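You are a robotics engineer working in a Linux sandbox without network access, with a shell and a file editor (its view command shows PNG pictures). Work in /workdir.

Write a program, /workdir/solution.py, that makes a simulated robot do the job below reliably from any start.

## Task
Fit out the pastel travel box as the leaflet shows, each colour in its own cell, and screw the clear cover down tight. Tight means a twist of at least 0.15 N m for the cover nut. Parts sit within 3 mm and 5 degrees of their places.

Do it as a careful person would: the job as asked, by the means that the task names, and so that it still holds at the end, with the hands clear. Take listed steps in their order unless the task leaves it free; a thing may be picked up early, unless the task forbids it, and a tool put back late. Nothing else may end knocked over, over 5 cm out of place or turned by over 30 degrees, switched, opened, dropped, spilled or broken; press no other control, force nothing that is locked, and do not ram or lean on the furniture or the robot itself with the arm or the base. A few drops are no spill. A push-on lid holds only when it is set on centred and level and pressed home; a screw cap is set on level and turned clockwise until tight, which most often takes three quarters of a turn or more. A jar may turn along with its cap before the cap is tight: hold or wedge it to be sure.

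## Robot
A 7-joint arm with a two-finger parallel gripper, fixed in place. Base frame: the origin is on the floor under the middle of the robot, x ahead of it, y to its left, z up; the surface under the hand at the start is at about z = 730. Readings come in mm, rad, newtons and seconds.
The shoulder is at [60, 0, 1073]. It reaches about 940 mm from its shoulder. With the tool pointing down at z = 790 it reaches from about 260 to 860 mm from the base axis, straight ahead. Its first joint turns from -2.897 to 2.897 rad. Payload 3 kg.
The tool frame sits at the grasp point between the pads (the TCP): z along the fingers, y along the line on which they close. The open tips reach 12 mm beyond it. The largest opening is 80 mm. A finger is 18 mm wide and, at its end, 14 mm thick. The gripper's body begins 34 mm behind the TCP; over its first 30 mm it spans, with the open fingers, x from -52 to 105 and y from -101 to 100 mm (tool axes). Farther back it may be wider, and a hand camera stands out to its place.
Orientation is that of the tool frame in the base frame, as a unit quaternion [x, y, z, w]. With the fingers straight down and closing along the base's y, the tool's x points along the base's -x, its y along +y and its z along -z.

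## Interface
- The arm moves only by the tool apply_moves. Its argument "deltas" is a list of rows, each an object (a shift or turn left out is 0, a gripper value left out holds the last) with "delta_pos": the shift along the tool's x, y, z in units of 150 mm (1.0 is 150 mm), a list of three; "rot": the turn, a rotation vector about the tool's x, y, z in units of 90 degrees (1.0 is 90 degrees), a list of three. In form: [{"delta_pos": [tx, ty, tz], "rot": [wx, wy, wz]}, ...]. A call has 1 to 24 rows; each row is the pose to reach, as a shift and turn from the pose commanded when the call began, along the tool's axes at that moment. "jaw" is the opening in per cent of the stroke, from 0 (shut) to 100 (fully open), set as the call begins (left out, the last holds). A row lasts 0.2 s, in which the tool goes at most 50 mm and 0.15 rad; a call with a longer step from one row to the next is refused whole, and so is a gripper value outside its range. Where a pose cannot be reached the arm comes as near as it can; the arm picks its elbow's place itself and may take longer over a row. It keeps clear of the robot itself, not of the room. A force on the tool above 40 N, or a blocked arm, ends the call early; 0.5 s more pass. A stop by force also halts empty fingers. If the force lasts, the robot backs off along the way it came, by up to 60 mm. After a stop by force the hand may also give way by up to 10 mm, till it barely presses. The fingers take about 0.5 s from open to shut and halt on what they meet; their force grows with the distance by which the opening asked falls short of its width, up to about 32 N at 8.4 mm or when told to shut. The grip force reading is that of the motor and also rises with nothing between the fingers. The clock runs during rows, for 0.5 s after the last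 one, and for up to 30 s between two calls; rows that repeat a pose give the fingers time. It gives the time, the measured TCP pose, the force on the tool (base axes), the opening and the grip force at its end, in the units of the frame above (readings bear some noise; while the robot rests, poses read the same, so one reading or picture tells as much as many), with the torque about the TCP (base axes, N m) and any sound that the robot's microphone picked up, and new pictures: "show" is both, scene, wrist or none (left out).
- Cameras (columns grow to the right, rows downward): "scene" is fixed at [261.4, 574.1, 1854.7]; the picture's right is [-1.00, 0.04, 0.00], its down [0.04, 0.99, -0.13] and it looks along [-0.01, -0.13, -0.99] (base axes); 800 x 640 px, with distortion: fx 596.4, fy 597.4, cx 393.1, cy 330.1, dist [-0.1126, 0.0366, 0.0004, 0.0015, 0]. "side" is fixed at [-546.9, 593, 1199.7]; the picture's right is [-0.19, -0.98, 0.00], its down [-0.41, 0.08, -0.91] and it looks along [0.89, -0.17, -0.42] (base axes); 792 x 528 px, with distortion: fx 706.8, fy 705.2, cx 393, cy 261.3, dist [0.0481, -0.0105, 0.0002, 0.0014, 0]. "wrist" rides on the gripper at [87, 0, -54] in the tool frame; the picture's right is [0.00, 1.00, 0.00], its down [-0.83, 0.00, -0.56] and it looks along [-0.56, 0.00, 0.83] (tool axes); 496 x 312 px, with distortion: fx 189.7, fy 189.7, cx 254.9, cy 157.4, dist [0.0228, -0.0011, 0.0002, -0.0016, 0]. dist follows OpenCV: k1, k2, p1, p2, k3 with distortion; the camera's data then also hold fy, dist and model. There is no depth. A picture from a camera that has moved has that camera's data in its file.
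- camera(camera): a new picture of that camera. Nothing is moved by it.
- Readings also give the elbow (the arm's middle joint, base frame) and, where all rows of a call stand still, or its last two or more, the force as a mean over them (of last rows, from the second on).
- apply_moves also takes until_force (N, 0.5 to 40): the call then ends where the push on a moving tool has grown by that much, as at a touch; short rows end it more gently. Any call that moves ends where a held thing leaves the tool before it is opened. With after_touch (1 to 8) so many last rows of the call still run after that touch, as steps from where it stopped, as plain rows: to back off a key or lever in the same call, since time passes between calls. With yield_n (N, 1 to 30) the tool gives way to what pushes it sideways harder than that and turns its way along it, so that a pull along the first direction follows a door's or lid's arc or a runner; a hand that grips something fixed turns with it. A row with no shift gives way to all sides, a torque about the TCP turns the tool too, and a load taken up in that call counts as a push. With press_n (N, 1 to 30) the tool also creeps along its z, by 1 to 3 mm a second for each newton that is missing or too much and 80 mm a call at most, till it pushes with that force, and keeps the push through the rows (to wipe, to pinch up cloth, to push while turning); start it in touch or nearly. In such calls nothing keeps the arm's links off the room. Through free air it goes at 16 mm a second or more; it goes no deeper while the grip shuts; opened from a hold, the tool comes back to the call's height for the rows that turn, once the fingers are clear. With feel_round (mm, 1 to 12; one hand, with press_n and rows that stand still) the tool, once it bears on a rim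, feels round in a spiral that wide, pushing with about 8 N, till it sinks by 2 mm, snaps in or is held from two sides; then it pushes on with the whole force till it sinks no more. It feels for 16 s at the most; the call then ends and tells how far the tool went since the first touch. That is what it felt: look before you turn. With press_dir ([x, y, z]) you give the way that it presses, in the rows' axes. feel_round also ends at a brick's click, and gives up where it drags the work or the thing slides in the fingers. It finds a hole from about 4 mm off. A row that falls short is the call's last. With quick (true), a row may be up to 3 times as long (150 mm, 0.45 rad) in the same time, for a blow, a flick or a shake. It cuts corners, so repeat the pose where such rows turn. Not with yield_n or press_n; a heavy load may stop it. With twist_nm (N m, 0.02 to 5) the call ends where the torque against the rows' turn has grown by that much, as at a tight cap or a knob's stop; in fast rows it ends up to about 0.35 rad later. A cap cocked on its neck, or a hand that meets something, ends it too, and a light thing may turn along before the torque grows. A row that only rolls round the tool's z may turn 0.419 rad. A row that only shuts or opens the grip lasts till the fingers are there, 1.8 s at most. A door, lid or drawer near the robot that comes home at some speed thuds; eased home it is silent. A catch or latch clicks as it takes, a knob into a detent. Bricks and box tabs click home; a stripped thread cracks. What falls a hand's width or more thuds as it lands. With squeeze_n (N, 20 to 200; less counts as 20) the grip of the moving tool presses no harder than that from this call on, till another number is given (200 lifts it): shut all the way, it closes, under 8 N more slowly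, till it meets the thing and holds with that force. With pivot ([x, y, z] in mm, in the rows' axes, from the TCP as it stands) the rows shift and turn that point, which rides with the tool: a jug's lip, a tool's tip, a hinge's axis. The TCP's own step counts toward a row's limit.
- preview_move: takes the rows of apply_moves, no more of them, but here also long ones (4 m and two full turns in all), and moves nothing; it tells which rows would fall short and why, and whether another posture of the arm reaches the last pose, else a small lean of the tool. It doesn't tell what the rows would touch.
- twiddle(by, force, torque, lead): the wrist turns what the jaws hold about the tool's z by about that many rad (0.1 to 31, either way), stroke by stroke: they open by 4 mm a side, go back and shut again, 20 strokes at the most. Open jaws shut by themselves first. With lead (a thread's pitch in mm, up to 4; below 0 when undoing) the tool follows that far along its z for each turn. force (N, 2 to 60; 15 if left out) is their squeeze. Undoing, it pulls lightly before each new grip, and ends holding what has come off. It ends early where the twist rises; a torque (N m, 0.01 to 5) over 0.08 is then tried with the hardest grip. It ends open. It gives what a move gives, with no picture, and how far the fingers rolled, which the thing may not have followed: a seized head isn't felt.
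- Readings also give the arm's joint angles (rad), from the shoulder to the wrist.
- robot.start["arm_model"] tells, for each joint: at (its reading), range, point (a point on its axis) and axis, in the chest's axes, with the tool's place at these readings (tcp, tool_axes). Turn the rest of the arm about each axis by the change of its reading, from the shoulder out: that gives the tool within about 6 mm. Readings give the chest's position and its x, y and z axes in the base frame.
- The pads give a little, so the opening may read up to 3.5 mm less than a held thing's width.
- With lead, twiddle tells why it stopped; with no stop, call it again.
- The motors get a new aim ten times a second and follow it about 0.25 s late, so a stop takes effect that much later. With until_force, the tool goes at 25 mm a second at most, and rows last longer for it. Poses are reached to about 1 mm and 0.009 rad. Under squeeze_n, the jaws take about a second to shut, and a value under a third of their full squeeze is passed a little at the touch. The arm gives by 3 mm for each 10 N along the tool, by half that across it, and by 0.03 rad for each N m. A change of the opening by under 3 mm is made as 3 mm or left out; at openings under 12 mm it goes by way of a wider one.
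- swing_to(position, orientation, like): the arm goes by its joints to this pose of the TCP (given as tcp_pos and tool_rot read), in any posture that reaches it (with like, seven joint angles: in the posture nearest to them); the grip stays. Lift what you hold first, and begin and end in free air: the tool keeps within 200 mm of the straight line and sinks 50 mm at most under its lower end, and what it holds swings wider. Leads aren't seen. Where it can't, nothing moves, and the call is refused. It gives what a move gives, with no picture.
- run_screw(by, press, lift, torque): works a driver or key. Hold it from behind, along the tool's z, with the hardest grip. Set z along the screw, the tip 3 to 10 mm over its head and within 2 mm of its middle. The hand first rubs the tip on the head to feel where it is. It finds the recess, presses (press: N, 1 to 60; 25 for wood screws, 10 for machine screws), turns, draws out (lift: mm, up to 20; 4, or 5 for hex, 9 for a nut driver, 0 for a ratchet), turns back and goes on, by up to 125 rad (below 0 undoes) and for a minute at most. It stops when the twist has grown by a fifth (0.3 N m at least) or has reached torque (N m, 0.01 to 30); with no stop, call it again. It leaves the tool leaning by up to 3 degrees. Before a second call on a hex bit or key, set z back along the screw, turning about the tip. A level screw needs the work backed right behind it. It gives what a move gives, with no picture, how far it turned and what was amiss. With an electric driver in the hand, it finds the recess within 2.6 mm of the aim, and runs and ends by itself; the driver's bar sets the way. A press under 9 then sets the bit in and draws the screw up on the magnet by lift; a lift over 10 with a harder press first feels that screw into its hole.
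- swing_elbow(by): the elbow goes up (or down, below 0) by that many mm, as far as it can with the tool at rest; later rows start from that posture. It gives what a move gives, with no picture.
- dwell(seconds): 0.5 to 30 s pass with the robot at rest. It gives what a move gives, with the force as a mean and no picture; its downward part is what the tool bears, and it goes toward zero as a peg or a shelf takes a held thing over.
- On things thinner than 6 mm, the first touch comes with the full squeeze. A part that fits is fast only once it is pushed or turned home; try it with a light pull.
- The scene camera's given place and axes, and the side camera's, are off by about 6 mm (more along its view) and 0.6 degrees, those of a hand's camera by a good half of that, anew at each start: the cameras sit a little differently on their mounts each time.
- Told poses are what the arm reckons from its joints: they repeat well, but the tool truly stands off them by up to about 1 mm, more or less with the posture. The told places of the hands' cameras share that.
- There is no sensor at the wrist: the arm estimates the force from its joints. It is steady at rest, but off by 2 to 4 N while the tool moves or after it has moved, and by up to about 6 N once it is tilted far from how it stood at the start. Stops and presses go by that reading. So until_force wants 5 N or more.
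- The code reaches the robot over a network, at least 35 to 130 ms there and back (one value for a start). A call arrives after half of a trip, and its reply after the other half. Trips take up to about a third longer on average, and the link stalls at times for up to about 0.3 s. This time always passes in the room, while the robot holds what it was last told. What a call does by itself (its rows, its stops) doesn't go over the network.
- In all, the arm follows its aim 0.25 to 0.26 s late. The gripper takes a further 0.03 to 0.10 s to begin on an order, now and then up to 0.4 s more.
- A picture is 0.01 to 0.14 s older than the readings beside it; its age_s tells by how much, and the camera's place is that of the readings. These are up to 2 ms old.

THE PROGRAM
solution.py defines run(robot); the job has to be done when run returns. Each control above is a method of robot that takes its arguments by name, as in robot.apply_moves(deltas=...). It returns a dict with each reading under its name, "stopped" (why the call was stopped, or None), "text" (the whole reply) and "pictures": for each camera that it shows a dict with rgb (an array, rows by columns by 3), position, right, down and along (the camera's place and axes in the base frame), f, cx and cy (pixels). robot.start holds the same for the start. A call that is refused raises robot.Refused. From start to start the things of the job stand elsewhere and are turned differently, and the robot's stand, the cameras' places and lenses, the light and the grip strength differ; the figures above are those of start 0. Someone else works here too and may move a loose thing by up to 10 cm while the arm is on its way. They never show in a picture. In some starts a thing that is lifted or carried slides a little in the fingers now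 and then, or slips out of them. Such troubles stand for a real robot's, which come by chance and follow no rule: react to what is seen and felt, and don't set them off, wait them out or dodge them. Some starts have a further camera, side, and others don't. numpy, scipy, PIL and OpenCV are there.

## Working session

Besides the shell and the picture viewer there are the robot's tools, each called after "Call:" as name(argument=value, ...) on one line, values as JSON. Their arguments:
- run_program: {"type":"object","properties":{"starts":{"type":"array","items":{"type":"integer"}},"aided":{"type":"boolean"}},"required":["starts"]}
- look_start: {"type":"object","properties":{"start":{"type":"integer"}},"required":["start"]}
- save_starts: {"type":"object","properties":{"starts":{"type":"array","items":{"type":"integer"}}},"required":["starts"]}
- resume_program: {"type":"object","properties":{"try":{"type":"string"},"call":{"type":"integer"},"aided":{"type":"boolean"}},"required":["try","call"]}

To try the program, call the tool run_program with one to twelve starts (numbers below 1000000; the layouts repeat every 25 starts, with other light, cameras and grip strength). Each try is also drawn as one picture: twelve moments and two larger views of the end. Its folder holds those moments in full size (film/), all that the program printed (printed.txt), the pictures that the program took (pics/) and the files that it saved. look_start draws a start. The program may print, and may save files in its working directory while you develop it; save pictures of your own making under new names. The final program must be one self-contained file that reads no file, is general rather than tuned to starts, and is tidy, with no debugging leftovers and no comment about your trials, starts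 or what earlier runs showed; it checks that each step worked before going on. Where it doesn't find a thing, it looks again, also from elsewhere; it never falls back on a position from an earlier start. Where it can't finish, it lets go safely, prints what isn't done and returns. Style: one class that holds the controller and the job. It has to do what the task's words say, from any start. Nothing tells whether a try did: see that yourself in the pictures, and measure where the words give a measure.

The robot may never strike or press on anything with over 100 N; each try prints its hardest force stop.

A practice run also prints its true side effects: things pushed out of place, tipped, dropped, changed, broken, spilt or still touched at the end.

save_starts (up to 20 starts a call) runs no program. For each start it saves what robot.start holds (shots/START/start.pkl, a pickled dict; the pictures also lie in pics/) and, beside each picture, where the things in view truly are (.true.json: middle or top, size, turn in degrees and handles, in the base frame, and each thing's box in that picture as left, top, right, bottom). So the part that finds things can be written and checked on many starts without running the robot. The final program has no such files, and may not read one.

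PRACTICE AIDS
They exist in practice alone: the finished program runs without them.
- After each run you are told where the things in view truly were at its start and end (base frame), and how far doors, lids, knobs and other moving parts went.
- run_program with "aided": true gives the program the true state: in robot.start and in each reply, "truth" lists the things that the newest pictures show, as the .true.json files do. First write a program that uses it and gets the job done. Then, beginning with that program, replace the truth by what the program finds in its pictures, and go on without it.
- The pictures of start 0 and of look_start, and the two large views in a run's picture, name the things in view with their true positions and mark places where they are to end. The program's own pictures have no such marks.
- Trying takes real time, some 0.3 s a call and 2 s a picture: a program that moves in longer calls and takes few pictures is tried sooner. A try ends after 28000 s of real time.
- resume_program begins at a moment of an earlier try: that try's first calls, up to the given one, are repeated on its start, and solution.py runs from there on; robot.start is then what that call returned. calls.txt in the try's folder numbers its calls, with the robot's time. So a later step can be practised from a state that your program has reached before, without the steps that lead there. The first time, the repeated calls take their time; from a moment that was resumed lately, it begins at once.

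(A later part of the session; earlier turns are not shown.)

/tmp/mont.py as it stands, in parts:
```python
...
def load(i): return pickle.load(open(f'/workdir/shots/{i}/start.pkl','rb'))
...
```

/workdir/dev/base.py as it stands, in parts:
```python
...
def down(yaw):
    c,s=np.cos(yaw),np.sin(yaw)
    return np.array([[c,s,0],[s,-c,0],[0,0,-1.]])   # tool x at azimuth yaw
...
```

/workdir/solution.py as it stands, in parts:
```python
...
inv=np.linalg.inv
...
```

View /tmp/a.png

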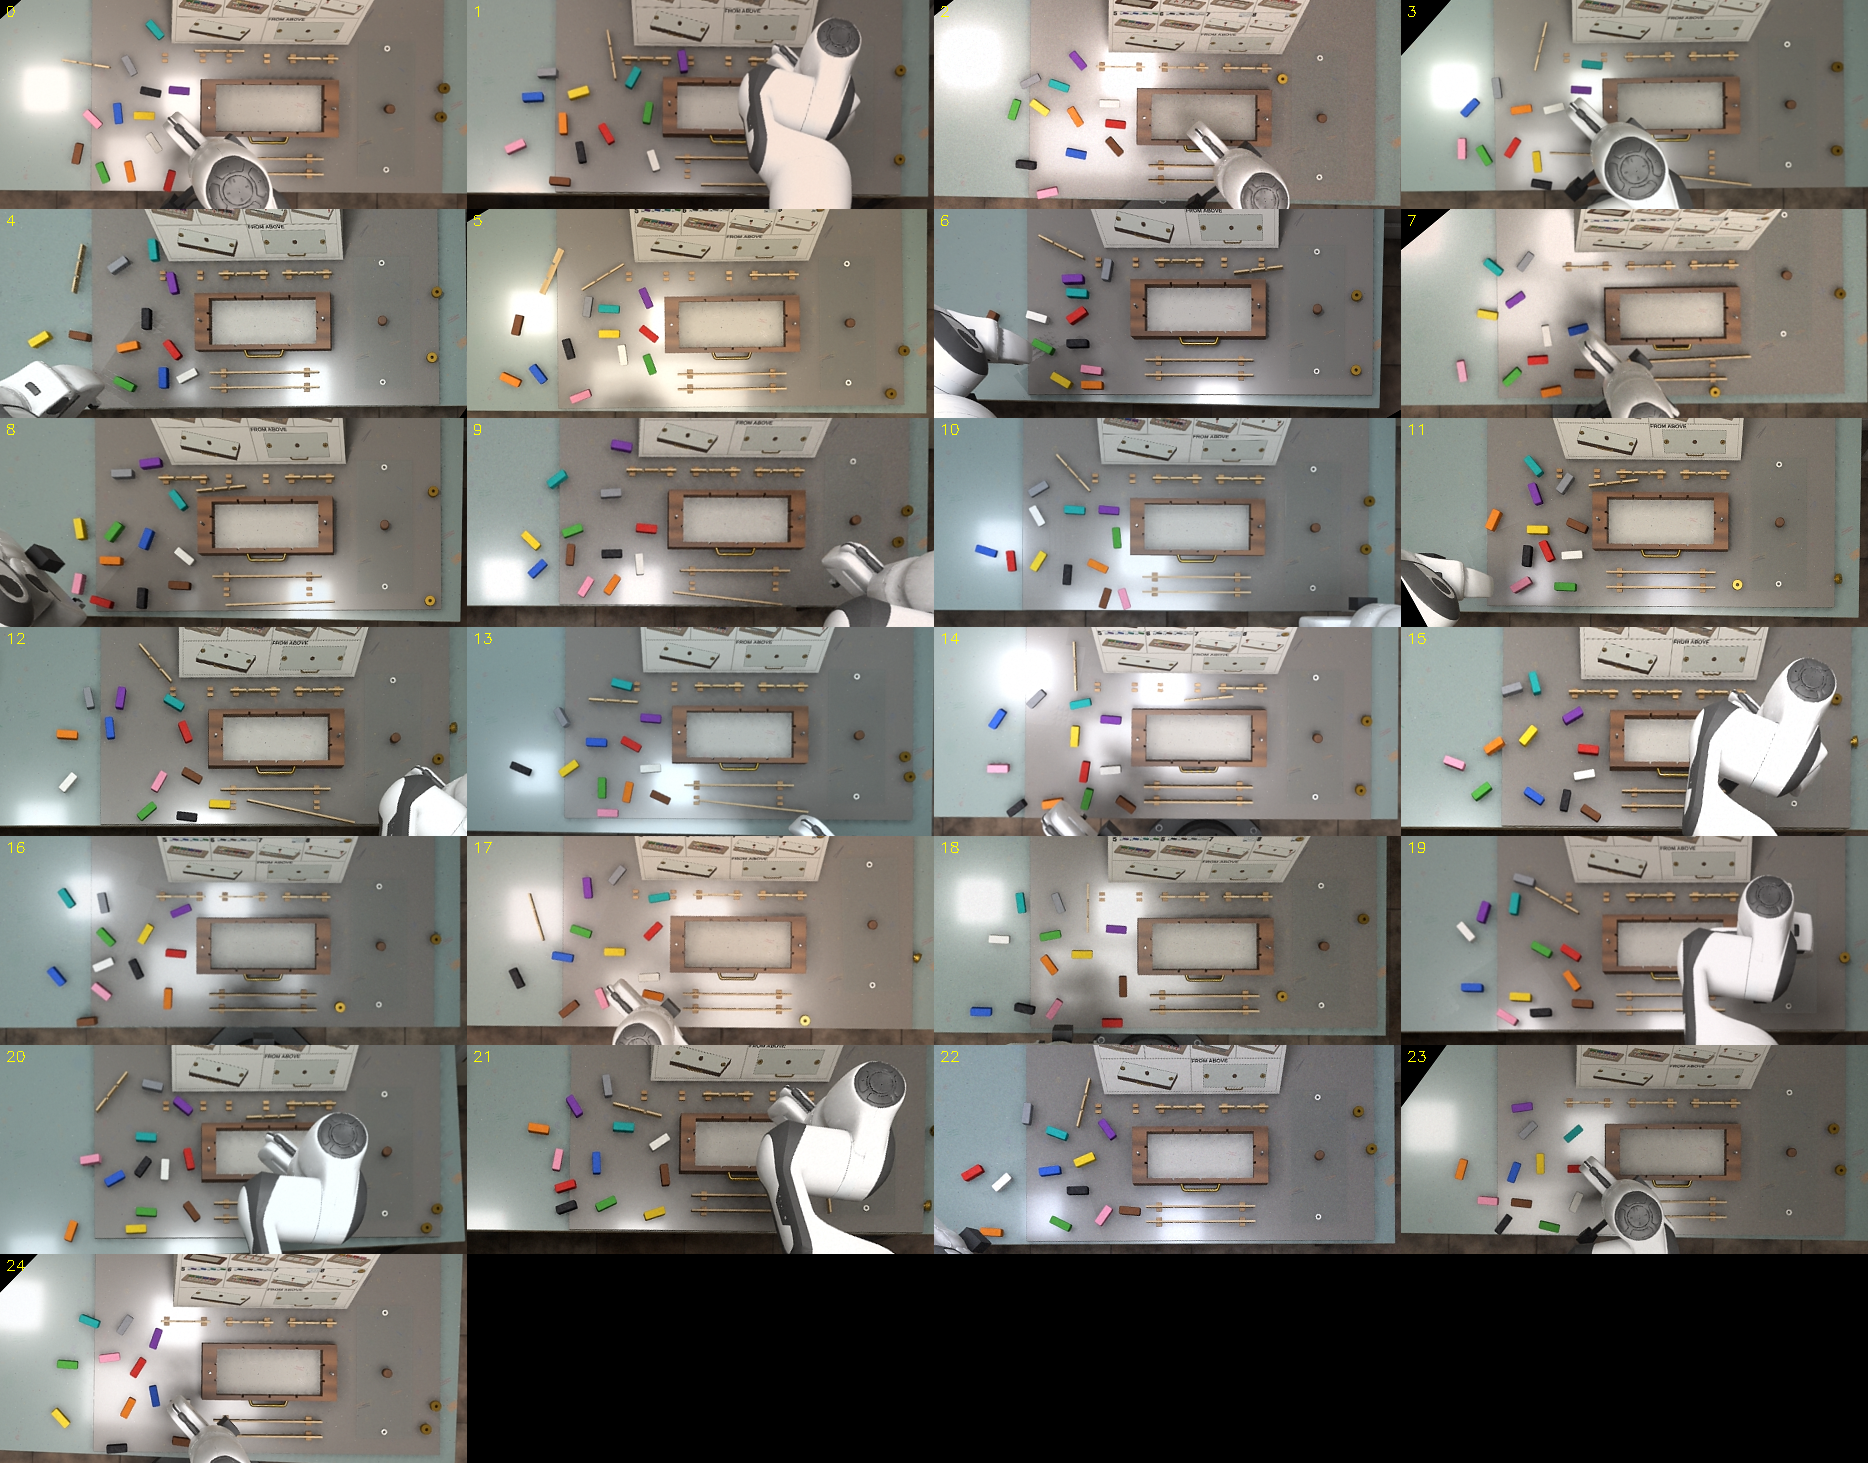

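```bash
mkdir -p /workdir/src && cd /workdir && cat > src/a_geometry.py <<'E'
"""Fit out the pastel travel box and screw its clear cover down.

Lengths are in mm and angles in degrees. Poses are 4 x 4 matrices in the base frame.
The box's own frame has its origin under the middle of the body, x along it and the handle at -y.
A solid is a pair of a pose and half sizes.
"""
from itertools import product
from types import SimpleNamespace

import cv2
import numpy as np
from numpy.linalg import inv, norm
from scipy.ndimage import maximum_filter
from scipy.optimize import linear_sum_assignment
from scipy.spatial.transform import Rotation

UP = np.array([0.0, 0.0, 1.0])
CORNERS = np.array(list(product((-1, 1), repeat=3)), float)


def shift(x=0.0, y=0.0, z=0.0):
    pose = np.eye(4)
    pose[:3, 3] = x, y, z
    return pose


def spin(vector):
    """The pose that turns by a rotation vector given in degrees."""
    pose = np.eye(4)
    pose[:3, :3] = cv2.Rodrigues(np.radians(np.asarray(vector, float)))[0]
    return pose


def turn(axis, angle):
    return spin(np.eye(3)["xyz".index(axis)] * angle)


def nudge(step):
    return shift(*step[:3]) @ spin(step[3:6])


def rotation_of(pose):
    return Rotation.from_matrix(pose[:3, :3]).as_rotvec(degrees=True)


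def carry(pose, points):
    return np.asarray(points, float) @ pose[:3, :3].T + pose[:3, 3]


def unit(vectors):
    return vectors / (norm(vectors, axis=-1, keepdims=True) + 1e-12)


def wrap(angle, period=360):
    return (angle + period / 2) % period - period / 2


def azimuth(vector):
    return np.degrees(np.arctan2(vector[1], vector[0]))


def angle_between(a, b):
    return np.degrees(np.arctan2(norm(np.cross(a, b)), np.dot(a, b)))


def swing(a, b):
    """The shortest rotation vector that takes direction a to direction b."""
    return unit(np.cross(a, b)) * angle_between(a, b)


def block(xs, ys, zs, pose=np.eye(4)):
    bounds = np.array([xs, ys, zs], float)
    return pose @ shift(*bounds.mean(1)), np.ptp(bounds, axis=1) / 2


def moved(pose, solids):
    return [(pose @ place, half) for place, half in solids]


def gaps(first, second):
    """For each pair of solids, their widest separation along any axis; below 0 they overlap."""
    (pose_a, half_a), (pose_b, half_b) = ([np.array(column) for column in zip(*s)] for s in (first, second))
    axes_a, axes_b = np.broadcast_arrays(pose_a[:, None, :3, :3].swapaxes(2, 3),
                                         pose_b[None, :, :3, :3].swapaxes(2, 3))
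    crossed = np.cross(axes_a[:, :, :, None], axes_b[:, :, None]).reshape(len(first), len(second), 9, 3)
    axes = np.concatenate([axes_a, axes_b, unit(crossed + 1e-6 * UP)], 2)
    apart = abs(axes @ (pose_a[:, None, :3, 3:] - pose_b[None, :, :3, 3:]))
    apart -= abs(axes @ axes_a.swapaxes(2, 3)) @ half_a[:, None, :, None]
    apart -= abs(axes @ axes_b.swapaxes(2, 3)) @ half_b[None, :, :, None]
    return apart.max((2, 3))


def hidden(eye, points, solids):
    """Which points lie behind or inside one of the solids, seen from the eye."""
    blocked = np.zeros(points.shape[:-1], bool)
    for pose, half in solids:
        origin = (eye - pose[:3, 3]) @ pose[:3, :3]
        slope = 1 / ((points - eye) @ pose[:3, :3] + 1e-9)
        middle, extent = -origin * slope, (half - 0.3) * abs(slope)
        enter, leave = (middle - extent).max(-1), (middle + extent).min(-1)
        blocked |= (enter < leave) & (enter < 1) & (leave > 0)
    return blocked


def rectangle(half_x, half_y):
    return [(half_x, -half_y), (half_x, half_y), (-half_x, half_y), (-half_x, -half_y)]


def circle(radius, sides=24):
    angles = np.arange(sides) * 2 * np.pi / sides
    return radius * np.c_[np.cos(angles), np.sin(angles)]


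def prism(outline, low, high, cap, spacing, pose=np.eye(4)):
    """Samples along the convex edges of a prism with an anticlockwise outline.

    Each holds a point, the edge's direction, the vectors across its two faces and their normals.
    """
    def steps(length):
        count = max(1, round(length / spacing))
        return (np.arange(count) + 0.5) / count * length

    corners, rise, samples = np.c_[outline, np.zeros(len(outline))], UP * (high - low), []
    for before, here, after in zip(np.roll(corners, 1, 0), corners, np.roll(corners, -1, 0)):
        arriving, leaving = unit(here - before), unit(after - here)
        out = np.cross(leaving, UP)
        for step in steps(norm(after - here)):
            samples.append([here + leaving * step + UP * high, leaving, -out * cap, -rise, UP, out])
            samples.append([here + leaving * step + UP * low, leaving, -out * cap, rise, -UP, out])
        if np.cross(arriving, leaving)[2] > 0:
            samples += [[here + UP * (low + step), UP, before - here, after - here, np.cross(arriving, UP), out]
                        for step in steps(high - low)]
    samples = np.array(samples) @ pose[:3, :3].T
    samples[:, 0] += pose[:3, 3]
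    return samples


def notched(half_x, half_y, places, depth):
    """One long side of an outline, from -x to +x, with notches 5 mm wide."""
    side = [(-half_x, half_y)]
    for x in places:
        side += [(x - 2.5, half_y), (x - 2.5, half_y + depth), (x + 2.5, half_y + depth), (x + 2.5, half_y)]
    return side + [(half_x, half_y)]


E
cat > src/b_constants.py <<'E'
DOWN = turn("x", 180)
TABLE_Z = 730
FLOOR, RIM, STUD_TOP, STUD_X = 9, 30, 50, 144
SHORT_SLOTS, LONG_SLOTS = (-64, 0, 64), (19, -19)
CELLS = {colour: (x, y)
         for y, row in ((38, ("yellow", "orange", "red", "pink")),
                        (0, ("green", "teal", "blue", "purple")),
                        (-38, ("white", "grey", "brown", "black")))
         for x, colour in zip((-96, -32, 32, 96), row)}

WARM, BRIGHT = np.array([1.0, 0.0, -1.0]), np.ones(3)
WELL = ([(x, y) for x, y in notched(126, 55, SHORT_SLOTS, 5)]
        + [(y, -x) for x, y in notched(55, 126, (-19, 19), 5)[1:-1]])
WELL += [(-x, -y) for x, y in WELL]
BOX = SimpleNamespace(
    tone=WARM,
    edges=np.concatenate([prism(rectangle(160, 67), 0, RIM, 12, 7), prism(WELL, FLOOR, RIM, 12, 6)]),
    solids=[block((-160, 160), (-67, 67), (0, FLOOR)),
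            block((-160, 160), (55, 67), (0, RIM)), block((-160, 160), (-67, -55), (0, RIM)),
            block((126, 160), (-67, 67), (0, RIM)), block((-160, -126), (-67, 67), (0, RIM)),
            block((141, 147), (-3, 3), (RIM, STUD_TOP)), block((-147, -141), (-3, 3), (RIM, STUD_TOP)),
            block((-52, 52), (-88, -67), (8, 22))])
BOARD = shift(0, 0, 6) @ turn("x", 60) @ shift(0, 150, 0)
LEAFLET = SimpleNamespace(
    tone=BRIGHT,
    edges=prism(rectangle(211.5, 150), -0.1, 0, 100, 14, BOARD),
    solids=[block((-212, 212), (-152, 152), (-6, 0), BOARD), block((-150, 150), (10, 170), (0, 12))])


class Trouble(Exception):
    """A step did not work."""


E
cat > src/c_motion.py <<'E'
class BoxFitter:
    """Drives the arm, finds the parts with the cameras and does the job."""

    def __init__(self, robot):
        self.robot = robot
        self.arm = robot.start["arm_model"]
        self.chest = shift(*robot.start["chest position"])
        self.chest[:3, :3] = np.transpose(robot.start["chest axes"])
        self.shoulder = carry(self.chest, self.arm["point"][1])
        self.random = np.random.default_rng(0)
        self.lens = np.eye(4)
        self.box = self.bench = self.leaflet = None
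        self.parts = []
        self.held = self.grip = None
        self.note(robot.start)
        self.aim = self.tool.copy()

    # ---- the arm ----

    def note(self, reply):
        self.tool = shift(*reply["tcp_pos"])
        self.tool[:3, :3] = Rotation.from_quat(reply["tool_rot"]).as_matrix()
        self.width, self.force = reply["width"], np.array(reply["ft_force"])
        self.joints = np.array(reply["joint angles"])
        return reply

    def follow(self, path, **options):
        """Run through the poses; tell why the arm stopped early, if it did."""
        for first in range(0, len(path), 24):
            rows = path[first:first + 24]
            steps = [inv(self.aim) @ pose for pose in rows]
            deltas = [{"delta_pos": list(step[:3, 3] / 150), "rot": list(rotation_of(step) / 90)} for step in steps]
            reply = self.note(self.robot.apply_moves(deltas=deltas, **options))
            self.aim = self.tool.copy() if reply["stopped"] else rows[-1]
            if reply["stopped"]:
                return reply["stopped"]
        return None

    def attitude(self, pose):
        """The tool's lean, its bearing from the shoulder, and its heading within the wrist's range."""
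        lean = swing(-UP, pose[:3, 2])
        bearing = azimuth(pose[:3, 3] - self.shoulder)
        return lean, bearing, (azimuth((spin(-lean) @ pose)[:3, 0]) - bearing - 45) % 360 + 45

    def line(self, start, end, step=40):
        """Rows along a straight line that turn the wrist the way round that it can go."""
        (lean_a, bearing_a, heading_a), (lean_b, bearing_b, heading_b) = self.attitude(start), self.attitude(end)
        yaw = heading_b - heading_a + wrap(bearing_b - bearing_a)
        way = end[:3, 3] - start[:3, 3]
        count = int(max(norm(way) / step, np.hypot(abs(yaw) * 1.05, norm(lean_b - lean_a) * 1.2) / 7.5)) + 1
        return [shift(*(start[:3, 3] + way * t)) @ spin(lean_a + (lean_b - lean_a) * t)
                @ turn("z", bearing_a + heading_a + yaw * t) @ DOWN for t in np.arange(1, count + 1) / count]

    def move(self, goal, step=40, **options):
        return self.follow(self.line(self.aim, goal, step), **options)

    def set_jaws(self, opening, **options):
        self.follow([self.aim] * 2, jaw=opening / 0.8, **options)

    def reaches(self, pose):
        wrist = pose[:3, 3] - 207 * pose[:3, 2] - self.shoulder
        stretch = np.hypot(wrist @ pose[:3, 2], norm(wrist @ pose[:3, :2]) - 88)
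        return stretch < 700 and norm((pose[:3, 3] - self.shoulder)[:2]) > 270 and 72 < self.attitude(pose)[2] < 378

    def hand(self, opening):
        """The solids of the hand in the tool's frame: finger tips, finger roots, body, camera, wrist."""
        inner = opening / 2
        fingers = [block((-9, 9), (side * inner, side * (inner + thickness)), span)
                   for thickness, span in ((14, (-12, 12)), (26, (-36, -12))) for side in (1, -1)]
        return fingers + [block((-19, 19), (-94, 94), (-60, -34)), block((-24, 24), (-101, 101), (-66, -41)),
                          block((-30, 30), (-98, 98), (-100, -66)), block((-52, 0), (-17, 17), (-85, -39)),
                          block((20, 106), (-15, 15), (-110, -40)), block((-55, 55), (-55, 55), (-290, -100))]

    def fixtures(self):
        return moved(self.box, BOX.solids) + moved(self.leaflet, LEAFLET.solids)

    def obstacles(self, *spared):
        return self.fixtures() + [solid for part in self.parts if all(part is not p for p in (self.held, *spared))
                                  for solid in moved(part.pose, part.kind.solids)]

    def clearance(self, poses, obstacles):
        """The least gap between the hand, with what it holds, and the obstacles."""
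        hand = self.hand(self.width) + (moved(self.grip, self.held.kind.solids) if self.held else [])
        return min(gaps(moved(pose, hand), obstacles).min() for pose in poses)

    def travel(self, goal, **options):
        """Go to a pose in free air: directly, or else higher up and along the lane in front of the leaflet."""
        def lifted(pose, height, lane=np.inf):
            x, y, z = carry(inv(self.bench), pose[:3, 3])
            return shift(*(self.bench[:3, :3] @ [0, min(y, lane) - y, max(z, height) - z])) @ pose

        routes = [[]] + [[lifted(self.aim, z), lifted(goal, z)] for z in (75, 110)]
        routes += [[lifted(self.aim, z, 130), lifted(self.aim, z, y), lifted(goal, z, y), lifted(goal, z, 130)]
                   for z, y in ((110, 50), (110, -10), (170, -50))]
        obstacles = self.obstacles() + [block((-900, 900), (-400, 600), (-50, 0), self.bench)]
        wanted = min(14, self.clearance([self.aim, goal], obstacles) - 1)
        best, widest = None, -np.inf
        for route in routes:
            stops = [self.aim] + route + [goal]
            path = [row for a, b in zip(stops, stops[1:]) for row in self.line(a, b)]
            gap = self.clearance(path, obstacles)
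            if gap > widest:
                best, widest = path, gap
            if gap >= wanted:
                break
        stopped = self.follow(best + [goal], **options)
        if stopped:
            raise Trouble(f"the way was cut short ({stopped})")
        self.settle(goal)

    def settle(self, goal):
        """Make sure that the arm has arrived, with its elbow up and its aim where the tool is."""
        def astray(distance, angle):
            error = inv(goal) @ self.tool
            return norm(error[:3, 3]) > distance or norm(rotation_of(error)) > angle

        if astray(1.5, 0.9) or abs(self.joints[2]) > 0.7:
            try:
                self.note(self.robot.swing_to(position=list(goal[:3, 3]), like=list(self.posture(goal)),
                                              orientation=list(Rotation.from_matrix(goal[:3, :3]).as_quat())))
                self.aim = goal
            except self.robot.Refused:
                self.aim = self.tool.copy()
        if astray(4, 3):
            raise Trouble("the arm cannot get there")

    def posture(self, goal):
        """Joint angles for a pose, with the elbow up."""
        _, bearing, heading = self.attitude(goal)
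        joints = np.array([np.radians(bearing), 0.5, 0, 2.0, 0, 0.7, np.radians(180 - heading)])
        home = shift(*self.arm["tcp"])
        home[:3, :3] = np.transpose(self.arm["tool_axes"])
        for _ in range(40):
            pose, axes, points = self.chest, [], []
            for angle, at, axis, point in zip(joints, self.arm["at"], self.arm["axis"], self.arm["point"]):
                axes.append(pose[:3, :3] @ axis)
                points.append(carry(pose, point))
                pose = pose @ shift(*point) @ spin(np.degrees(angle - at) * np.array(axis)) @ inv(shift(*point))
            pose = pose @ home
            slopes = np.c_[np.cross(axes, pose[:3, 3] - points) / 300, axes].T
            error = np.r_[(goal - pose)[:3, 3] / 300, np.radians(rotation_of(goal @ inv(pose)))]
            centring = np.array([0, 0, 0.004, 0, 0.002, 0, 0])
            step = np.linalg.solve(slopes.T @ slopes + np.diag(centring + 0.01), slopes.T @ error - centring * joints)
            joints = np.clip(joints + np.clip(step, -0.3, 0.3), *np.transpose(self.arm["range"]))
        return joints

E
cat > src/d_vision.py <<'E'
    # ---- the cameras ----

    def view_of(self, picture, on_hand):
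        pose = shift(*picture["position"])
        axes = np.column_stack([picture["right"], picture["down"], picture["along"]])
        pose[:3, :3] = Rotation.from_matrix(axes).as_matrix()
        return SimpleNamespace(
            image=cv2.GaussianBlur(picture["rgb"].astype(np.float32), (0, 0), 0.6), pose=pose, tool=self.tool,
            focal=np.array([picture["f"], picture.get("fy", picture["f"])]), on_hand=on_hand,
            centre=np.array([picture["cx"], picture["cy"]]), distortion=picture.get("dist", [0] * 5),
            fingers=moved(self.tool, [(pose, half + 1) for pose, half in self.hand(self.width)[:4]]) * on_hand)

    def look(self, camera="wrist"):
        return self.view_of(self.robot.camera(camera=camera)["pictures"][camera], camera == "wrist")

    def eye(self, view):
        return view.pose @ self.lens if view.on_hand else view.pose

    @staticmethod
    def project(view, points):
        """Pixels of points given in the camera's frame."""
        x, y = (np.clip(points[..., k] / np.maximum(points[..., 2], 1), -2, 2) for k in (0, 1))
        k1, k2, p1, p2, k3 = view.distortion
        r = np.minimum(x * x + y * y, 3)
        gain = 1 + r * (k1 + r * (k2 + r * k3))
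        return view.centre + view.focal * np.stack([x * gain + 2 * p1 * x * y + p2 * (r + 2 * x * x),
                                                    y * gain + p1 * (r + 2 * y * y) + 2 * p2 * x * y], -1)

    def sight(self, view, points, solids=()):
        """The pixels of points, and which of them the view shows."""
        eye = self.eye(view)
        pixels = self.project(view, carry(inv(eye), points))
        inside = ((pixels > 2) & (pixels < np.array(view.image.shape[1::-1]) - 3)).all(-1)
        inside[inside] = ~hidden(eye[:3, 3], points[inside], view.fingers + list(solids))
        return pixels, inside

    @staticmethod
    def sample(view, pixels):
        return cv2.remap(view.image, pixels.astype(np.float32), None, cv2.INTER_LINEAR, None, cv2.BORDER_REPLICATE)

    def plan_view(self, view, plane, xs, ys, solids=()):
        """The picture redrawn on a plane, and where that is valid."""
        x, y = np.meshgrid(xs, ys)
        pixels, valid = self.sight(view, carry(plane, np.dstack([x, y, 0 * x])), solids)
        return self.sample(view, pixels), valid

    def probe(self, kind, pose, view, solids, spread, radius):
        """Search a view across each visible edge of a model.

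        For every sample it gives how its pixel moves with the unknowns, and a table of the nearest
        edge in the picture, and of that edge's strength, for each quarter pixel of such a move.
        """
        eye = self.eye(view)
        edges, camera = kind.edges, inv(eye) @ pose
        facing = np.einsum("nfk,nk->nf", edges[:, 4:], inv(camera)[:3, 3] - edges[:, 0]) > 0
        outline, sharp = facing.sum(1) == 1, (edges[:, 4] * edges[:, 5]).sum(1) < 0.5
        pixels, seen = self.sight(view, carry(pose, edges[:, 0]), solids)
        ends = self.project(view, carry(camera, edges[:, :1] + edges[:, 1:4])) - pixels[:, None]
        along = unit(ends[:, 0])
        across = along[:, ::-1] * [-1, 1]
        widths = np.einsum("nfk,nk->nf", ends[:, 1:], across) * facing
        seen &= (outline | facing.all(1) & sharp) & ~(facing & (abs(widths) < 2.2)).any(1) | outline & ~sharp & seen
        if seen.sum() < 4:
            return None
        points, pixels, along, across = edges[seen, 0], pixels[seen], along[seen], across[seen]
        inward = np.sign(widths.sum(1))[seen] * outline[seen]

        slopes = []
        for k in np.flatnonzero(spread):
            step = np.eye(12)[k] * spread[k] / 100
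            change = self.project(view, carry(inv(nudge(step[6:])) @ camera @ nudge(step), points)) - pixels
            slopes.append(100 * (change * across).sum(1))

        offsets = np.arange(-4 * radius - 3, 4 * radius + 4) / 4
        lines = pixels[:, None] + offsets[:, None] * across[:, None]
        profile = sum(self.sample(view, lines + k * along[:, None]) for k in (-1, 0, 1)) / 3
        rise = cv2.GaussianBlur(profile[:, 6:] - profile[:, :-6], (7, 1), 1.5)
        grey = rise.mean(2)
        contrast = np.sqrt(grey ** 2 + 3 * ((rise - grey[..., None]) ** 2).sum(2))
        strength = contrast / (contrast + 0.08 * (profile[:, 3:-3].mean(2) + 30))
        if kind.tone is not None:
            strength *= np.where(inward[:, None] * (rise @ kind.tone) < 0, 0.4, 1)
        peaks = (contrast == maximum_filter(contrast, (1, 7))) & (strength > 0.25)
        peaks[:, [0, -1]] = False
        index = np.arange(peaks.shape[1])
        before = np.maximum.accumulate(np.where(peaks, index, -999), 1)
        after = np.minimum.accumulate(np.where(peaks, index, 999)[:, ::-1], 1)[:, ::-1]
        nearest = np.where(index - before < after - index, before, after)
        return np.transpose(slopes), nearest / 4 - radius, np.take_along_axis(strength, nearest.clip(0, index[-1]), 1)

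    def fit(self, kind, pose, views, spread, solids=(), starts=150, lens=(0,) * 6):
        """Move a model till its edges lie on those in the views; give its pose and how well they agree.

        The spread tells how far off the pose may be along and about its own axes. With a spread for
        the lens, the hand camera's mounting is corrected along with it.
        """
        spread = np.r_[spread, lens].astype(float)
        free = spread > 0
        origin, mount, found, quality = pose, self.lens, np.zeros(free.sum()), 0
        nearest = min(norm(self.eye(view)[:3, 3] - pose[:3, 3]) / view.focal[0] for view in views)
        size = norm(kind.edges[:, 0], axis=1).max()
        wide = int(np.clip(2 * (spread[:3].max() + size * np.radians(spread[3:].max())) / nearest, 5, 40))
        for radius, count in ((wide, starts), (6, starts // 4), (4, 1)):
            probes = [p for view in views if (p := self.probe(kind, pose, view, solids, spread, radius))]
            if not probes:
                return origin, 0
            slopes, targets, strengths = (np.concatenate(column) for column in zip(*probes))
            squares = (slopes[:, :, None] * slopes[:, None]).reshape(len(slopes), -1)
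            steps = self.random.normal(size=(max(count, 1), len(found))) * radius / wide
            steps[0] = 0
            for blur in (3, 2, 2, 1.4, 1, 1, 0.7, 0.7):
                moves = steps @ slopes.T
                cells = np.arange(len(slopes)), np.clip((moves + radius) * 4 + 0.5, 0, 8 * radius).astype(int)
                misses = targets[cells] - moves
                weights = strengths[cells] * np.exp(-0.5 * (misses / blur) ** 2)
                normal = (weights @ squares).reshape(len(steps), len(found), -1) + 2 * np.eye(len(found))
                pull = (weights * misses) @ slopes - 2 * (found + steps)
                steps += np.linalg.solve(normal, pull[..., None])[..., 0]
            best = np.argmax(weights.mean(1) - 0.004 * ((found + steps) ** 2).sum(1))
            found, quality = found + steps[best], weights[best].mean()
            step = np.zeros(12)
            step[free] = found * spread[free]
            pose, self.lens = origin @ nudge(step), mount @ nudge(step[6:])
        return pose, quality

    # ---- the box and the leaflet ----

    def spot_box(self, view):
        """The best match in a view for a brown frame round a pale floor: its score and pose."""
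        cell = 5
        xs, ys = np.arange(-600, 1100, cell), np.arange(-1100, 1100, cell)
        image, valid = self.plan_view(view, shift(z=TABLE_Z + 35), xs, ys)
        logs = np.log(image + 15)
        warmth, light = logs @ WARM, logs.mean(2)
        x, y = np.meshgrid(*[np.arange(-40, 41) * cell] * 2)
        best = (-np.inf, None)
        for yaw in range(0, 180, 5):
            u, v = abs(carry(turn("z", -yaw), np.dstack([x, y, 0 * x])).transpose(2, 0, 1)[:2])
            well, body, margin = (u < 124) & (v < 52), (u < 160) & (v < 68), (u < 180) & (v < 88)
            score = 0
            for channel, area, mark in ((warmth, margin, body & ~well), (light, body, well)):
                pattern, area = area * (mark - mark[area].mean()) / mark[area].std() / area.sum(), area / area.sum()
                mean, square, match = (cv2.filter2D(a.astype(np.float32), -1, k) for a, k in
                                       ((channel, area), (channel ** 2, area), (channel, pattern)))
                score = score + match / np.sqrt(np.maximum(square - mean ** 2, 0) + 0.01) / 2
            score *= cv2.filter2D(valid.astype(np.float32), -1, body / body.sum()) > 0.8
            row, column = np.unravel_index(score.argmax(), score.shape)
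            if score.max() > best[0]:
                best = (score.max(), shift(xs[column], ys[row], TABLE_Z + 8) @ turn("z", yaw))
        return best

E
cat > dev/mk.sh <<'E'
#!/bin/bash
# mk.sh [dev files...] : builds main.py from src and solution.py = main + dev files
cd /workdir; cat src/*.py > main.py; cat main.py "$@" > solution.py
E
chmod +x dev/mk.sh; dev/mk.sh
cat > dev/t_box.py <<'E'
import sys,pickle,json,glob,time; sys.path.insert(0,'/workdir')
from main import *
for k in range(40):
    s=pickle.load(open(f'shots/{k}/start.pkl','rb')); t=[t for f in glob.glob(f'shots/{k}/pics/*true.json') for t in json.load(open(f))['things'] if 'box' in t['name']][0]
    T=shift(*t['centre'][:2],738)@turn('z',t['yaw'])@shift(0,10,0)
    f=BoxFitter(SimpleNamespace(start=s)); t0=time.time(); out=[]
    for n,p in s['pictures'].items():
        sc,P=f.spot_box(f.view_of(p,n=='wrist')); out.append(f"{n} {sc:.2f} d{norm((P-T)[:2,3]):5.0f} a{wrap(azimuth(P[:3,0])-t['yaw'],180):4.0f}")
    print(k,' | '.join(out),round(time.time()-t0,1),np.round(carry(inv(T),s['tcp_pos'])))
E
python3 dev/t_box.py
```

```text
0 scene 0.70 d    4 a   0 | wrist 0.73 d   13 a   0 | side 0.61 d   24 a   0 6.8 [-169.  -87.  321.]
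1 scene 0.37 d  422 a -90 | wrist 0.64 d    9 a   0 | side 0.62 d   38 a   0 6.3 [125. -90. 248.]
2 scene 0.54 d   20 a  -1 | wrist 0.69 d    8 a  -1 | side 0.65 d   22 a  -1 5.7 [ -6. -48. 321.]
3 scene 0.61 d    9 a   0 | wrist 0.73 d   12 a   0 | side 0.50 d   32 a   0 5.7 [-161.  -59.  303.]
4 scene 0.75 d   16 a   0 | wrist 0.50 d   18 a   0 | side 0.58 d   41 a   0 6.1 [-245. -249.  335.]
5 scene 0.71 d   16 a  -1 | wrist 0.68 d   16 a  -1 | side 0.53 d   29 a  -1 6.7 [-261. -231.  325.]
6 scene 0.74 d   12 a  -1 | wrist 0.65 d   22 a  -1 | side 0.62 d   27 a  -1 8.2 [-348. -181.  253.]
7 scene 0.70 d   13 a   0 | wrist 0.73 d    7 a   0 | side 0.57 d   26 a   0 8.3 [-174.  -25.  319.]
8 scene 0.75 d    4 a  -1 | wrist 0.71 d   16 a  -1 | side 0.61 d   35 a  -1 7.5 [-277. -193.  333.]
9 scene 0.75 d   13 a   0 | wrist 0.74 d    9 a   0 | side 0.63 d   49 a   0 6.0 [ 129. -222.  321.]
10 scene 0.74 d   10 a   0 | wrist 0.68 d   16 a   0 | side 0.50 d   25 a   0 6.5 [ 238. -210.  303.]
11 scene 0.77 d   16 a  -1 | wrist 0.65 d   17 a  -1 | side 0.61 d   25 a  -1 6.1 [-372. -190.  249.]
12 scene 0.77 d   19 a   0 | wrist 0.33 d  231 a -90 | side 0.58 d   16 a   0 6.3 [ 268. -240.  253.]
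13 scene 0.73 d   10 a  -1 | wrist 0.70 d   14 a  -1 | side 0.57 d    8 a  -1 6.3 [ 114. -277.  308.]
14 scene 0.69 d    8 a   0 | wrist 0.70 d    6 a   0 | side 0.62 d   34 a   0 6.6 [-198. -145.  261.]
15 scene 0.40 d   29 a   0 | wrist 0.74 d    7 a   0 | side 0.68 d   34 a   0 6.2 [ 112. -172.  325.]
16 scene 0.67 d   12 a   0 | wrist 0.74 d    9 a   0 | side 0.66 d   26 a   0 6.4 [ -19. -152.  334.]
17 scene 0.68 d    9 a   0 | wrist 0.73 d   13 a   0 | side 0.57 d   17 a   0 6.0 [-162. -133.  350.]
18 scene 0.70 d    9 a   0 | wrist 0.69 d   21 a   0 | side 0.64 d   22 a   0 6.7 [-304. -153.  296.]
19 scene 0.41 d    5 a   0 | wrist 0.70 d   16 a   0 | side 0.59 d   31 a   0 6.2 [ 192. -107.  277.]
20 scene 0.43 d    5 a   3 | wrist 0.70 d   11 a  -2 | side 0.63 d   29 a   3 6.4 [   8. -185.  330.]
21 scene 0.40 d  496 a  20 | wrist 0.71 d   12 a   0 | side 0.66 d   25 a   0 6.3 [  21. -128.  330.]
22 scene 0.78 d    9 a   0 | wrist 0.70 d   32 a   0 | side 0.58 d   41 a   0 6.1 [-378. -262.  336.]
23 scene 0.64 d   11 a  -1 | wrist 0.72 d   11 a  -1 | side 0.63 d   43 a  -1 5.7 [-150.  -85.  309.]
24 scene 0.68 d   16 a  -2 | wrist 0.70 d   16 a  -2 | side 0.67 d   20 a  -2 6.6 [-176.  -79.  323.]
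25 scene 0.77 d    7 a   0 | wrist 0.69 d   27 a   0 | side 0.60 d    1 a   0 6.8 [-402. -298.  281.]
26 scene 0.62 d   11 a   0 | wrist 0.76 d    6 a   0 | side 0.65 d   21 a   0 7.2 [  34. -106.  348.]
27 scene 0.77 d   15 a  -1 | wrist 0.37 d  421 a  89 | side 0.63 d   36 a  -1 7.3 [ 248. -241.  272.]
28 scene 0.41 d  385 a   0 | wrist 0.67 d    9 a   0 | side 0.64 d   29 a   0 7.3 [ 112. -123.  257.]
29 scene 0.77 d   20 a   0 | wrist 0.51 d   25 a   0 | side 0.68 d   32 a   0 7.2 [-222. -322.  327.]
30 scene 0.38 d  398 a  14 | wrist 0.71 d   13 a  -1 | side 0.68 d   29 a  -1 6.6 [  26. -116.  290.]
31 scene 0.72 d   14 a  -1 | wrist 0.54 d   25 a   4 | side 0.62 d   41 a  -1 6.3 [-431. -335.  259.]
32 scene 0.52 d    4 a   0 | wrist 0.62 d    8 a   0 | side 0.55 d   39 a   0 6.8 [-39.   2. 268.]
33 scene 0.74 d   20 a  -1 | wrist 0.67 d   15 a  -1 | side 0.62 d   38 a  -1 5.9 [ 187. -243.  342.]
34 scene 0.61 d   14 a   0 | wrist 0.71 d   12 a   0 | side 0.52 d   27 a   0 6.4 [ 110. -147.  281.]
35 scene 0.40 d  418 a -90 | wrist 0.73 d   13 a   0 | side 0.61 d   12 a   0 5.9 [  90. -178.  330.]
36 scene 0.48 d   26 a  -1 | wrist 0.72 d    4 a  -1 | side 0.65 d   36 a  -1 6.6 [ -44. -173.  327.]
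37 scene 0.76 d    7 a   0 | wrist 0.40 d  373 a   0 | side 0.59 d   41 a   0 6.9 [ 246. -298.  302.]
38 scene 0.43 d   20 a  -1 | wrist 0.69 d   17 a  -1 | side 0.68 d    5 a  -1 6.4 [ 174. -232.  337.]
39 scene 0.69 d    4 a   0 | wrist 0.70 d   22 a   0 | side 0.65 d   41 a   0 5.9 [-141. -227.  331.]
```

```bash
cd /workdir && cat > src/e_box.py <<'E'
    def find_box(self):
        """Find the box and the leaflet, and calibrate the hand camera on the box."""
        for angle in (0, 20, -40, 60, -80):
            self.move(shift(z=max(0, 1100 - self.aim[2, 3]) if angle else 0) @ self.aim, jaw=100)
            self.move(turn("z", angle) @ self.aim)
            score, pose = max((self.spot_box(self.look(name)) for name in ("scene", "wrist")), key=lambda s: s[0])
            if score < 0.5:
                continue
            if pose[:3, 1] @ (pose[:3, 3] - self.shoulder) < 0:
                pose = pose @ turn("z", 180)
            self.box = self.bench = pose
            self.leaflet = pose @ shift(y=153)
            if self.calibrate():
                return
        raise Trouble("the box is not to be seen")

    def calibrate(self):
        self.travel(self.bench @ shift(0, -30, 200) @ turn("z", -90) @ DOWN)
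        views = [self.look()]
        score, pose = self.spot_box(views[0])
        if score < 0.5:
            return False
        pose = pose @ turn("z", 180 * (pose[:3, 0] @ self.bench[:3, 0] < 0))
        self.box, _ = self.fit(BOX, pose, views, (8, 8, 3, 0, 0, 3), moved(pose, BOX.solids), 400)
        self.bench = self.box
        self.leaflet, _ = self.fit(LEAFLET, self.box @ shift(y=153), views, (15, 15, 0, 0, 0, 3), starts=400)
        for x, y, yaw, pitch, roll in ((0, 0, -90, 20, 0), (0, 0, -90, 0, 18), (0, 0, -90, 0, -18),
                                       (-40, -10, -45, 10, 0), (-60, 0, 0, 10, 0), (0, 20, -90, -15, 0),
                                       (40, -10, -135, 10, 0), (60, 0, -175, 10, 0), (0, 0, -90, 0, 0)):
            goal = self.bench @ shift(x, y, 115) @ turn("z", yaw) @ DOWN @ spin((roll, pitch, 0))
            if self.reaches(goal):
                self.travel(goal)
                views.append(self.look())
        self.box, _ = self.fit(BOX, self.box, views, (3, 3, 3, 0, 0, 1), self.fixtures(), 60, (2, 2, 2, 0.4, 0.4, 0.4))
        self.box[2, 3] = self.feel_height(self.box @ shift(z=FLOOR) @ turn("z", -90) @ DOWN) - FLOOR
        self.box, quality = self.fit(BOX, self.box, views, (1, 1, 0, 0, 0, 0.3), self.fixtures(), 20,
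                                     (1.5, 1.5, 1.5, 0.3, 0.3, 0.3))
        self.bench = self.box
        self.leaflet[2, 3] = self.box[2, 3]
        self.leaflet, _ = self.fit(LEAFLET, self.leaflet, views, (3, 3, 0, 0, 0, 1), moved(self.box, BOX.solids))
        if self.handle_showing(self.box @ turn("z", 180), views) > self.handle_showing(self.box, views) + 0.2:
            self.box = self.box @ turn("z", 180)
        return quality > 0.5

    def handle_showing(self, pose, views):
        """How much brass is seen where the handle belongs."""
        shown = [self.plan_view(view, pose @ shift(z=16), np.arange(-35, 36, 5), np.arange(-86, -79)) for view in views]
        return np.median(np.concatenate([np.log(image[valid] + 15) @ WARM for image, valid in shown] + [[0]]))

    def feel_height(self, spot):
        """Touch a level surface with the shut fingers and give its height."""
        self.travel(spot @ shift(z=-45), jaw=0)
        self.move(spot @ shift(z=-22))
        if not self.move(spot, 4, until_force=5):
            raise Trouble("there is no surface where one was seen")
        self.follow([self.aim @ shift(z=1.5)] * 2)
        height = self.tool[2, 3] - 12
        self.move(spot @ shift(z=-70), jaw=100)
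        return height

    def vantage(self, target, yaw, height):
        """A tool pose from which the hand camera looks down on a point, as steeply as can be."""
        obstacles = self.obstacles()
        for raised, turned, pitch in product((0, 50), (0, -30, 30, -60, 60, -90, 90), (20, 10, 0, -12, -25)):
            pose = self.bench @ turn("z", yaw + turned) @ DOWN @ turn("y", pitch)
            gaze = pose[:3, :3] @ [-0.375, 0, 0.927]
            pose[:3, 3] = target + gaze * (height + raised) / gaze[2] - pose[:3, :3] @ [87, 0, -54]
            if self.reaches(pose) and self.clearance([pose], obstacles) > 20:
                return pose
        return None

E
cat > dev/log.py <<'E'


import pickle, time
class Dev(BoxFitter):
    def __init__(s,robot):
        s.log=[]; s.tag=''; s.t0=time.time(); s.time=0; super().__init__(robot)
    def note(s,r):
        s.time=r['time_s']; s.reply=r; return super().note(r)
    def look(s,camera='wrist'):
        o=s.robot.camera(camera=camera); p=o['pictures'][camera]; v=s.view_of(p,camera=='wrist'); v.n=len(s.log)
        s.log.append(dict(p,tool=s.tool,width=s.width,cam=camera,tag=s.tag,truth=o.get('truth'),time=s.time)); return v
    def loc(s,T):
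        L=inv(s.bench)@T; return f"[{L[0,3]:.1f} {L[1,3]:.1f} {L[2,3]:.1f} | {azimuth(L[:3,0]):.1f} p{np.degrees(np.arcsin(L[2,0])):.1f} r{np.degrees(np.arcsin(L[2,1])):.1f}]"
    def save(s):
        pickle.dump(dict(log=s.log,box=s.box,bench=s.bench,leaflet=s.leaflet,lens=s.lens,start={k:v for k,v in s.robot.start.items() if k!='pictures'}),open('log.pkl','wb'))
E
cat > dev/x3.py <<'E'
class X(Dev):
    def fit(s,kind,*a,**k):
        t=time.time(); r=super().fit(kind,*a,**k); print('fit',len(kind.edges),np.round(r[0][:3,3],2),round(azimuth(r[0][:3,0]),2),round(r[1],2),np.round(s.lens[:3,3],2),np.round(rotation_of(s.lens),2),round(time.time()-t,1)); return r
    def settle(s,g):
        e=inv(g)@s.tool
        if norm(e[:3,3])>1.5 or norm(rotation_of(e))>.9 or abs(s.joints[2])>.7: print('settle',s.loc(g),np.round(e[:3,3],1),np.round(rotation_of(e),1),s.joints,np.round(s.posture(g),2))
        super().settle(g)
def run(robot):
    s=X(robot)
    try:
        s.find_box(); print('leaflet',s.loc(s.leaflet),'box',s.loc(s.box))
        s.tag='A'
        for x,y in [(0,110),(250,110),(430,110),(430,-110),(250,-110),(0,-110),(-250,-110),(-480,-110),(-480,110),(-250,110)]:
            g=s.vantage(carry(s.bench,[x,y,10]),-90,230)
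            if g is None: print('none',x,y); continue
            s.travel(g); s.look()
        s.tag='B'
        for x in (-540,-400,-260,-120,20,160,300,420):
            g=s.vantage(carry(s.bench,[x,0,10]),0,230)
            if g is None: print('none',x); continue
            s.travel(g); s.look()
    finally: s.save(); print('done',s.time,time.time()-s.t0)
E
dev/mk.sh dev/log.py dev/x3.py
```

```text
(no output)
```

Call:
run_program(starts=[0], aided=true)

```text
start 0: the program ran to its end; ended at 76 s after 66 calls; force stops 0; side effects: none; picture: runs/009_start0/film.png
truly, at the start (base frame, mm): pastel travel box middle [429.0, 387.0, 764.0], turned -45.0 degrees; short divider middle [203.0, 771.0, 745.0], turned 126.0 degrees; short divider middle [448.0, 571.0, 747.0], turned -45.0 degrees; short divider middle [593.0, 404.0, 747.0], turned -45.0 degrees; long divider middle [327.0, 284.0, 747.0], turned -45.0 degrees; long divider middle [352.0, 310.0, 747.0], turned -45.0 degrees; jumbo pastel middle [215.0, 587.0, 748.0], turned -46.0 degrees; jumbo pastel middle [98.0, 517.0, 748.0], turned 58.0 degrees; jumbo pastel middle [150.0, 436.0, 748.0], turned 30.0 degrees; jumbo pastel middle [122.0, 667.0, 748.0], turned -89.0 degrees; jumbo pastel middle [51.0, 560.0, 748.0], turned 67.0 degrees; jumbo pastel middle [375.0, 713.0, 748.0], turned -93.0 degrees; jumbo pastel middle [175.0, 634.0, 748.0], turned 51.0 degrees; jumbo pastel middle [315.0, 571.0, 748.0], turned -49.0 degrees; jumbo pastel middle [186.0, 525.0, 748.0], turned -101.0 degrees; jumbo pastel middle [273.0, 696.0, 748.0], turned -106.0 degrees
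truly, at the end (base frame, mm): pastel travel box middle [429.0, 387.0, 764.0], turned -45.0 degrees; short divider middle [203.0, 771.0, 745.0], turned 126.0 degrees; short divider middle [448.0, 571.0, 747.0], turned -45.0 degrees; short divider middle [593.0, 404.0, 747.0], turned -45.0 degrees; long divider middle [327.0, 284.0, 747.0], turned -45.0 degrees; long divider middle [352.0, 310.0, 747.0], turned -45.0 degrees; jumbo pastel middle [215.0, 587.0, 748.0], turned -46.0 degrees; jumbo pastel middle [98.0, 517.0, 748.0], turned 58.0 degrees; jumbo pastel middle [150.0, 436.0, 748.0], turned 30.0 degrees; jumbo pastel middle [122.0, 667.0, 748.0], turned -89.0 degrees; jumbo pastel middle [51.0, 560.0, 748.0], turned 67.0 degrees; jumbo pastel middle [375.0, 713.0, 748.0], turned -93.0 degrees; jumbo pastel middle [175.0, 634.0, 748.0], turned 51.0 degrees; jumbo pastel middle [315.0, 571.0, 748.0], turned -49.0 degrees; jumbo pastel middle [186.0, 525.0, 748.0], turned -101.0 degrees; jumbo pastel middle [273.0, 696.0, 748.0], turned -106.0 degrees
fit 648 [433.06 395.84 738.2 ] -45.07 0.72 [0. 0. 0.] [0. 0. 0.] 0.1
fit 208 [527.06 519.41 738.2 ] -45.36 0.72 [0. 0. 0.] [0. 0. 0.] 0.0
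fit 648 [435.01 394.85 738.61] -45.02 0.68 [-1.35  0.78  0.29] [ 0.04 -0.19 -0.06] 0.4
fit 648 [434.99 394.83 738.4 ] -45.02 0.69 [-1.33  0.68  0.43] [ 0.06 -0.2  -0.06] 0.2
fit 208 [528.69 517.37 738.4 ] -45.17 0.71 [-1.33  0.68  0.43] [ 0.06 -0.2  -0.06] 0.1
leaflet [-20.5 152.9 0.0 | -0.1 p0.0 r0.0] box [0.0 0.0 0.0 | 0.0 p0.0 r0.0]
settle [250.0 137.3 171.7 | -90.0 p10.0 r0.0] [ 1.  -0.1 -1.2] [0.2 0.1 0. ] [ 0.576  0.827 -0.164  1.215  0.063  1.272 -0.354] [ 0.48  0.83 -0.02  1.21 -0.04  1.27 -0.3 ]
done 75.8 45.64074420928955
```

```bash
cd /workdir && sed -i "s/t=time.time(); r=super().fit(kind,\*a,\*\*k); print(\(.*\)); return r/t=time.time(); r=super().fit(kind,*a,**k); print(\1,file=open('dbg.txt','a')); return r/; s/np.round(s.posture(g),2))/np.round(s.posture(g),2),file=open('dbg.txt','a'))/" dev/x3.py && dev/mk.sh dev/log.py dev/x3.py
```

```text
(no output)
```

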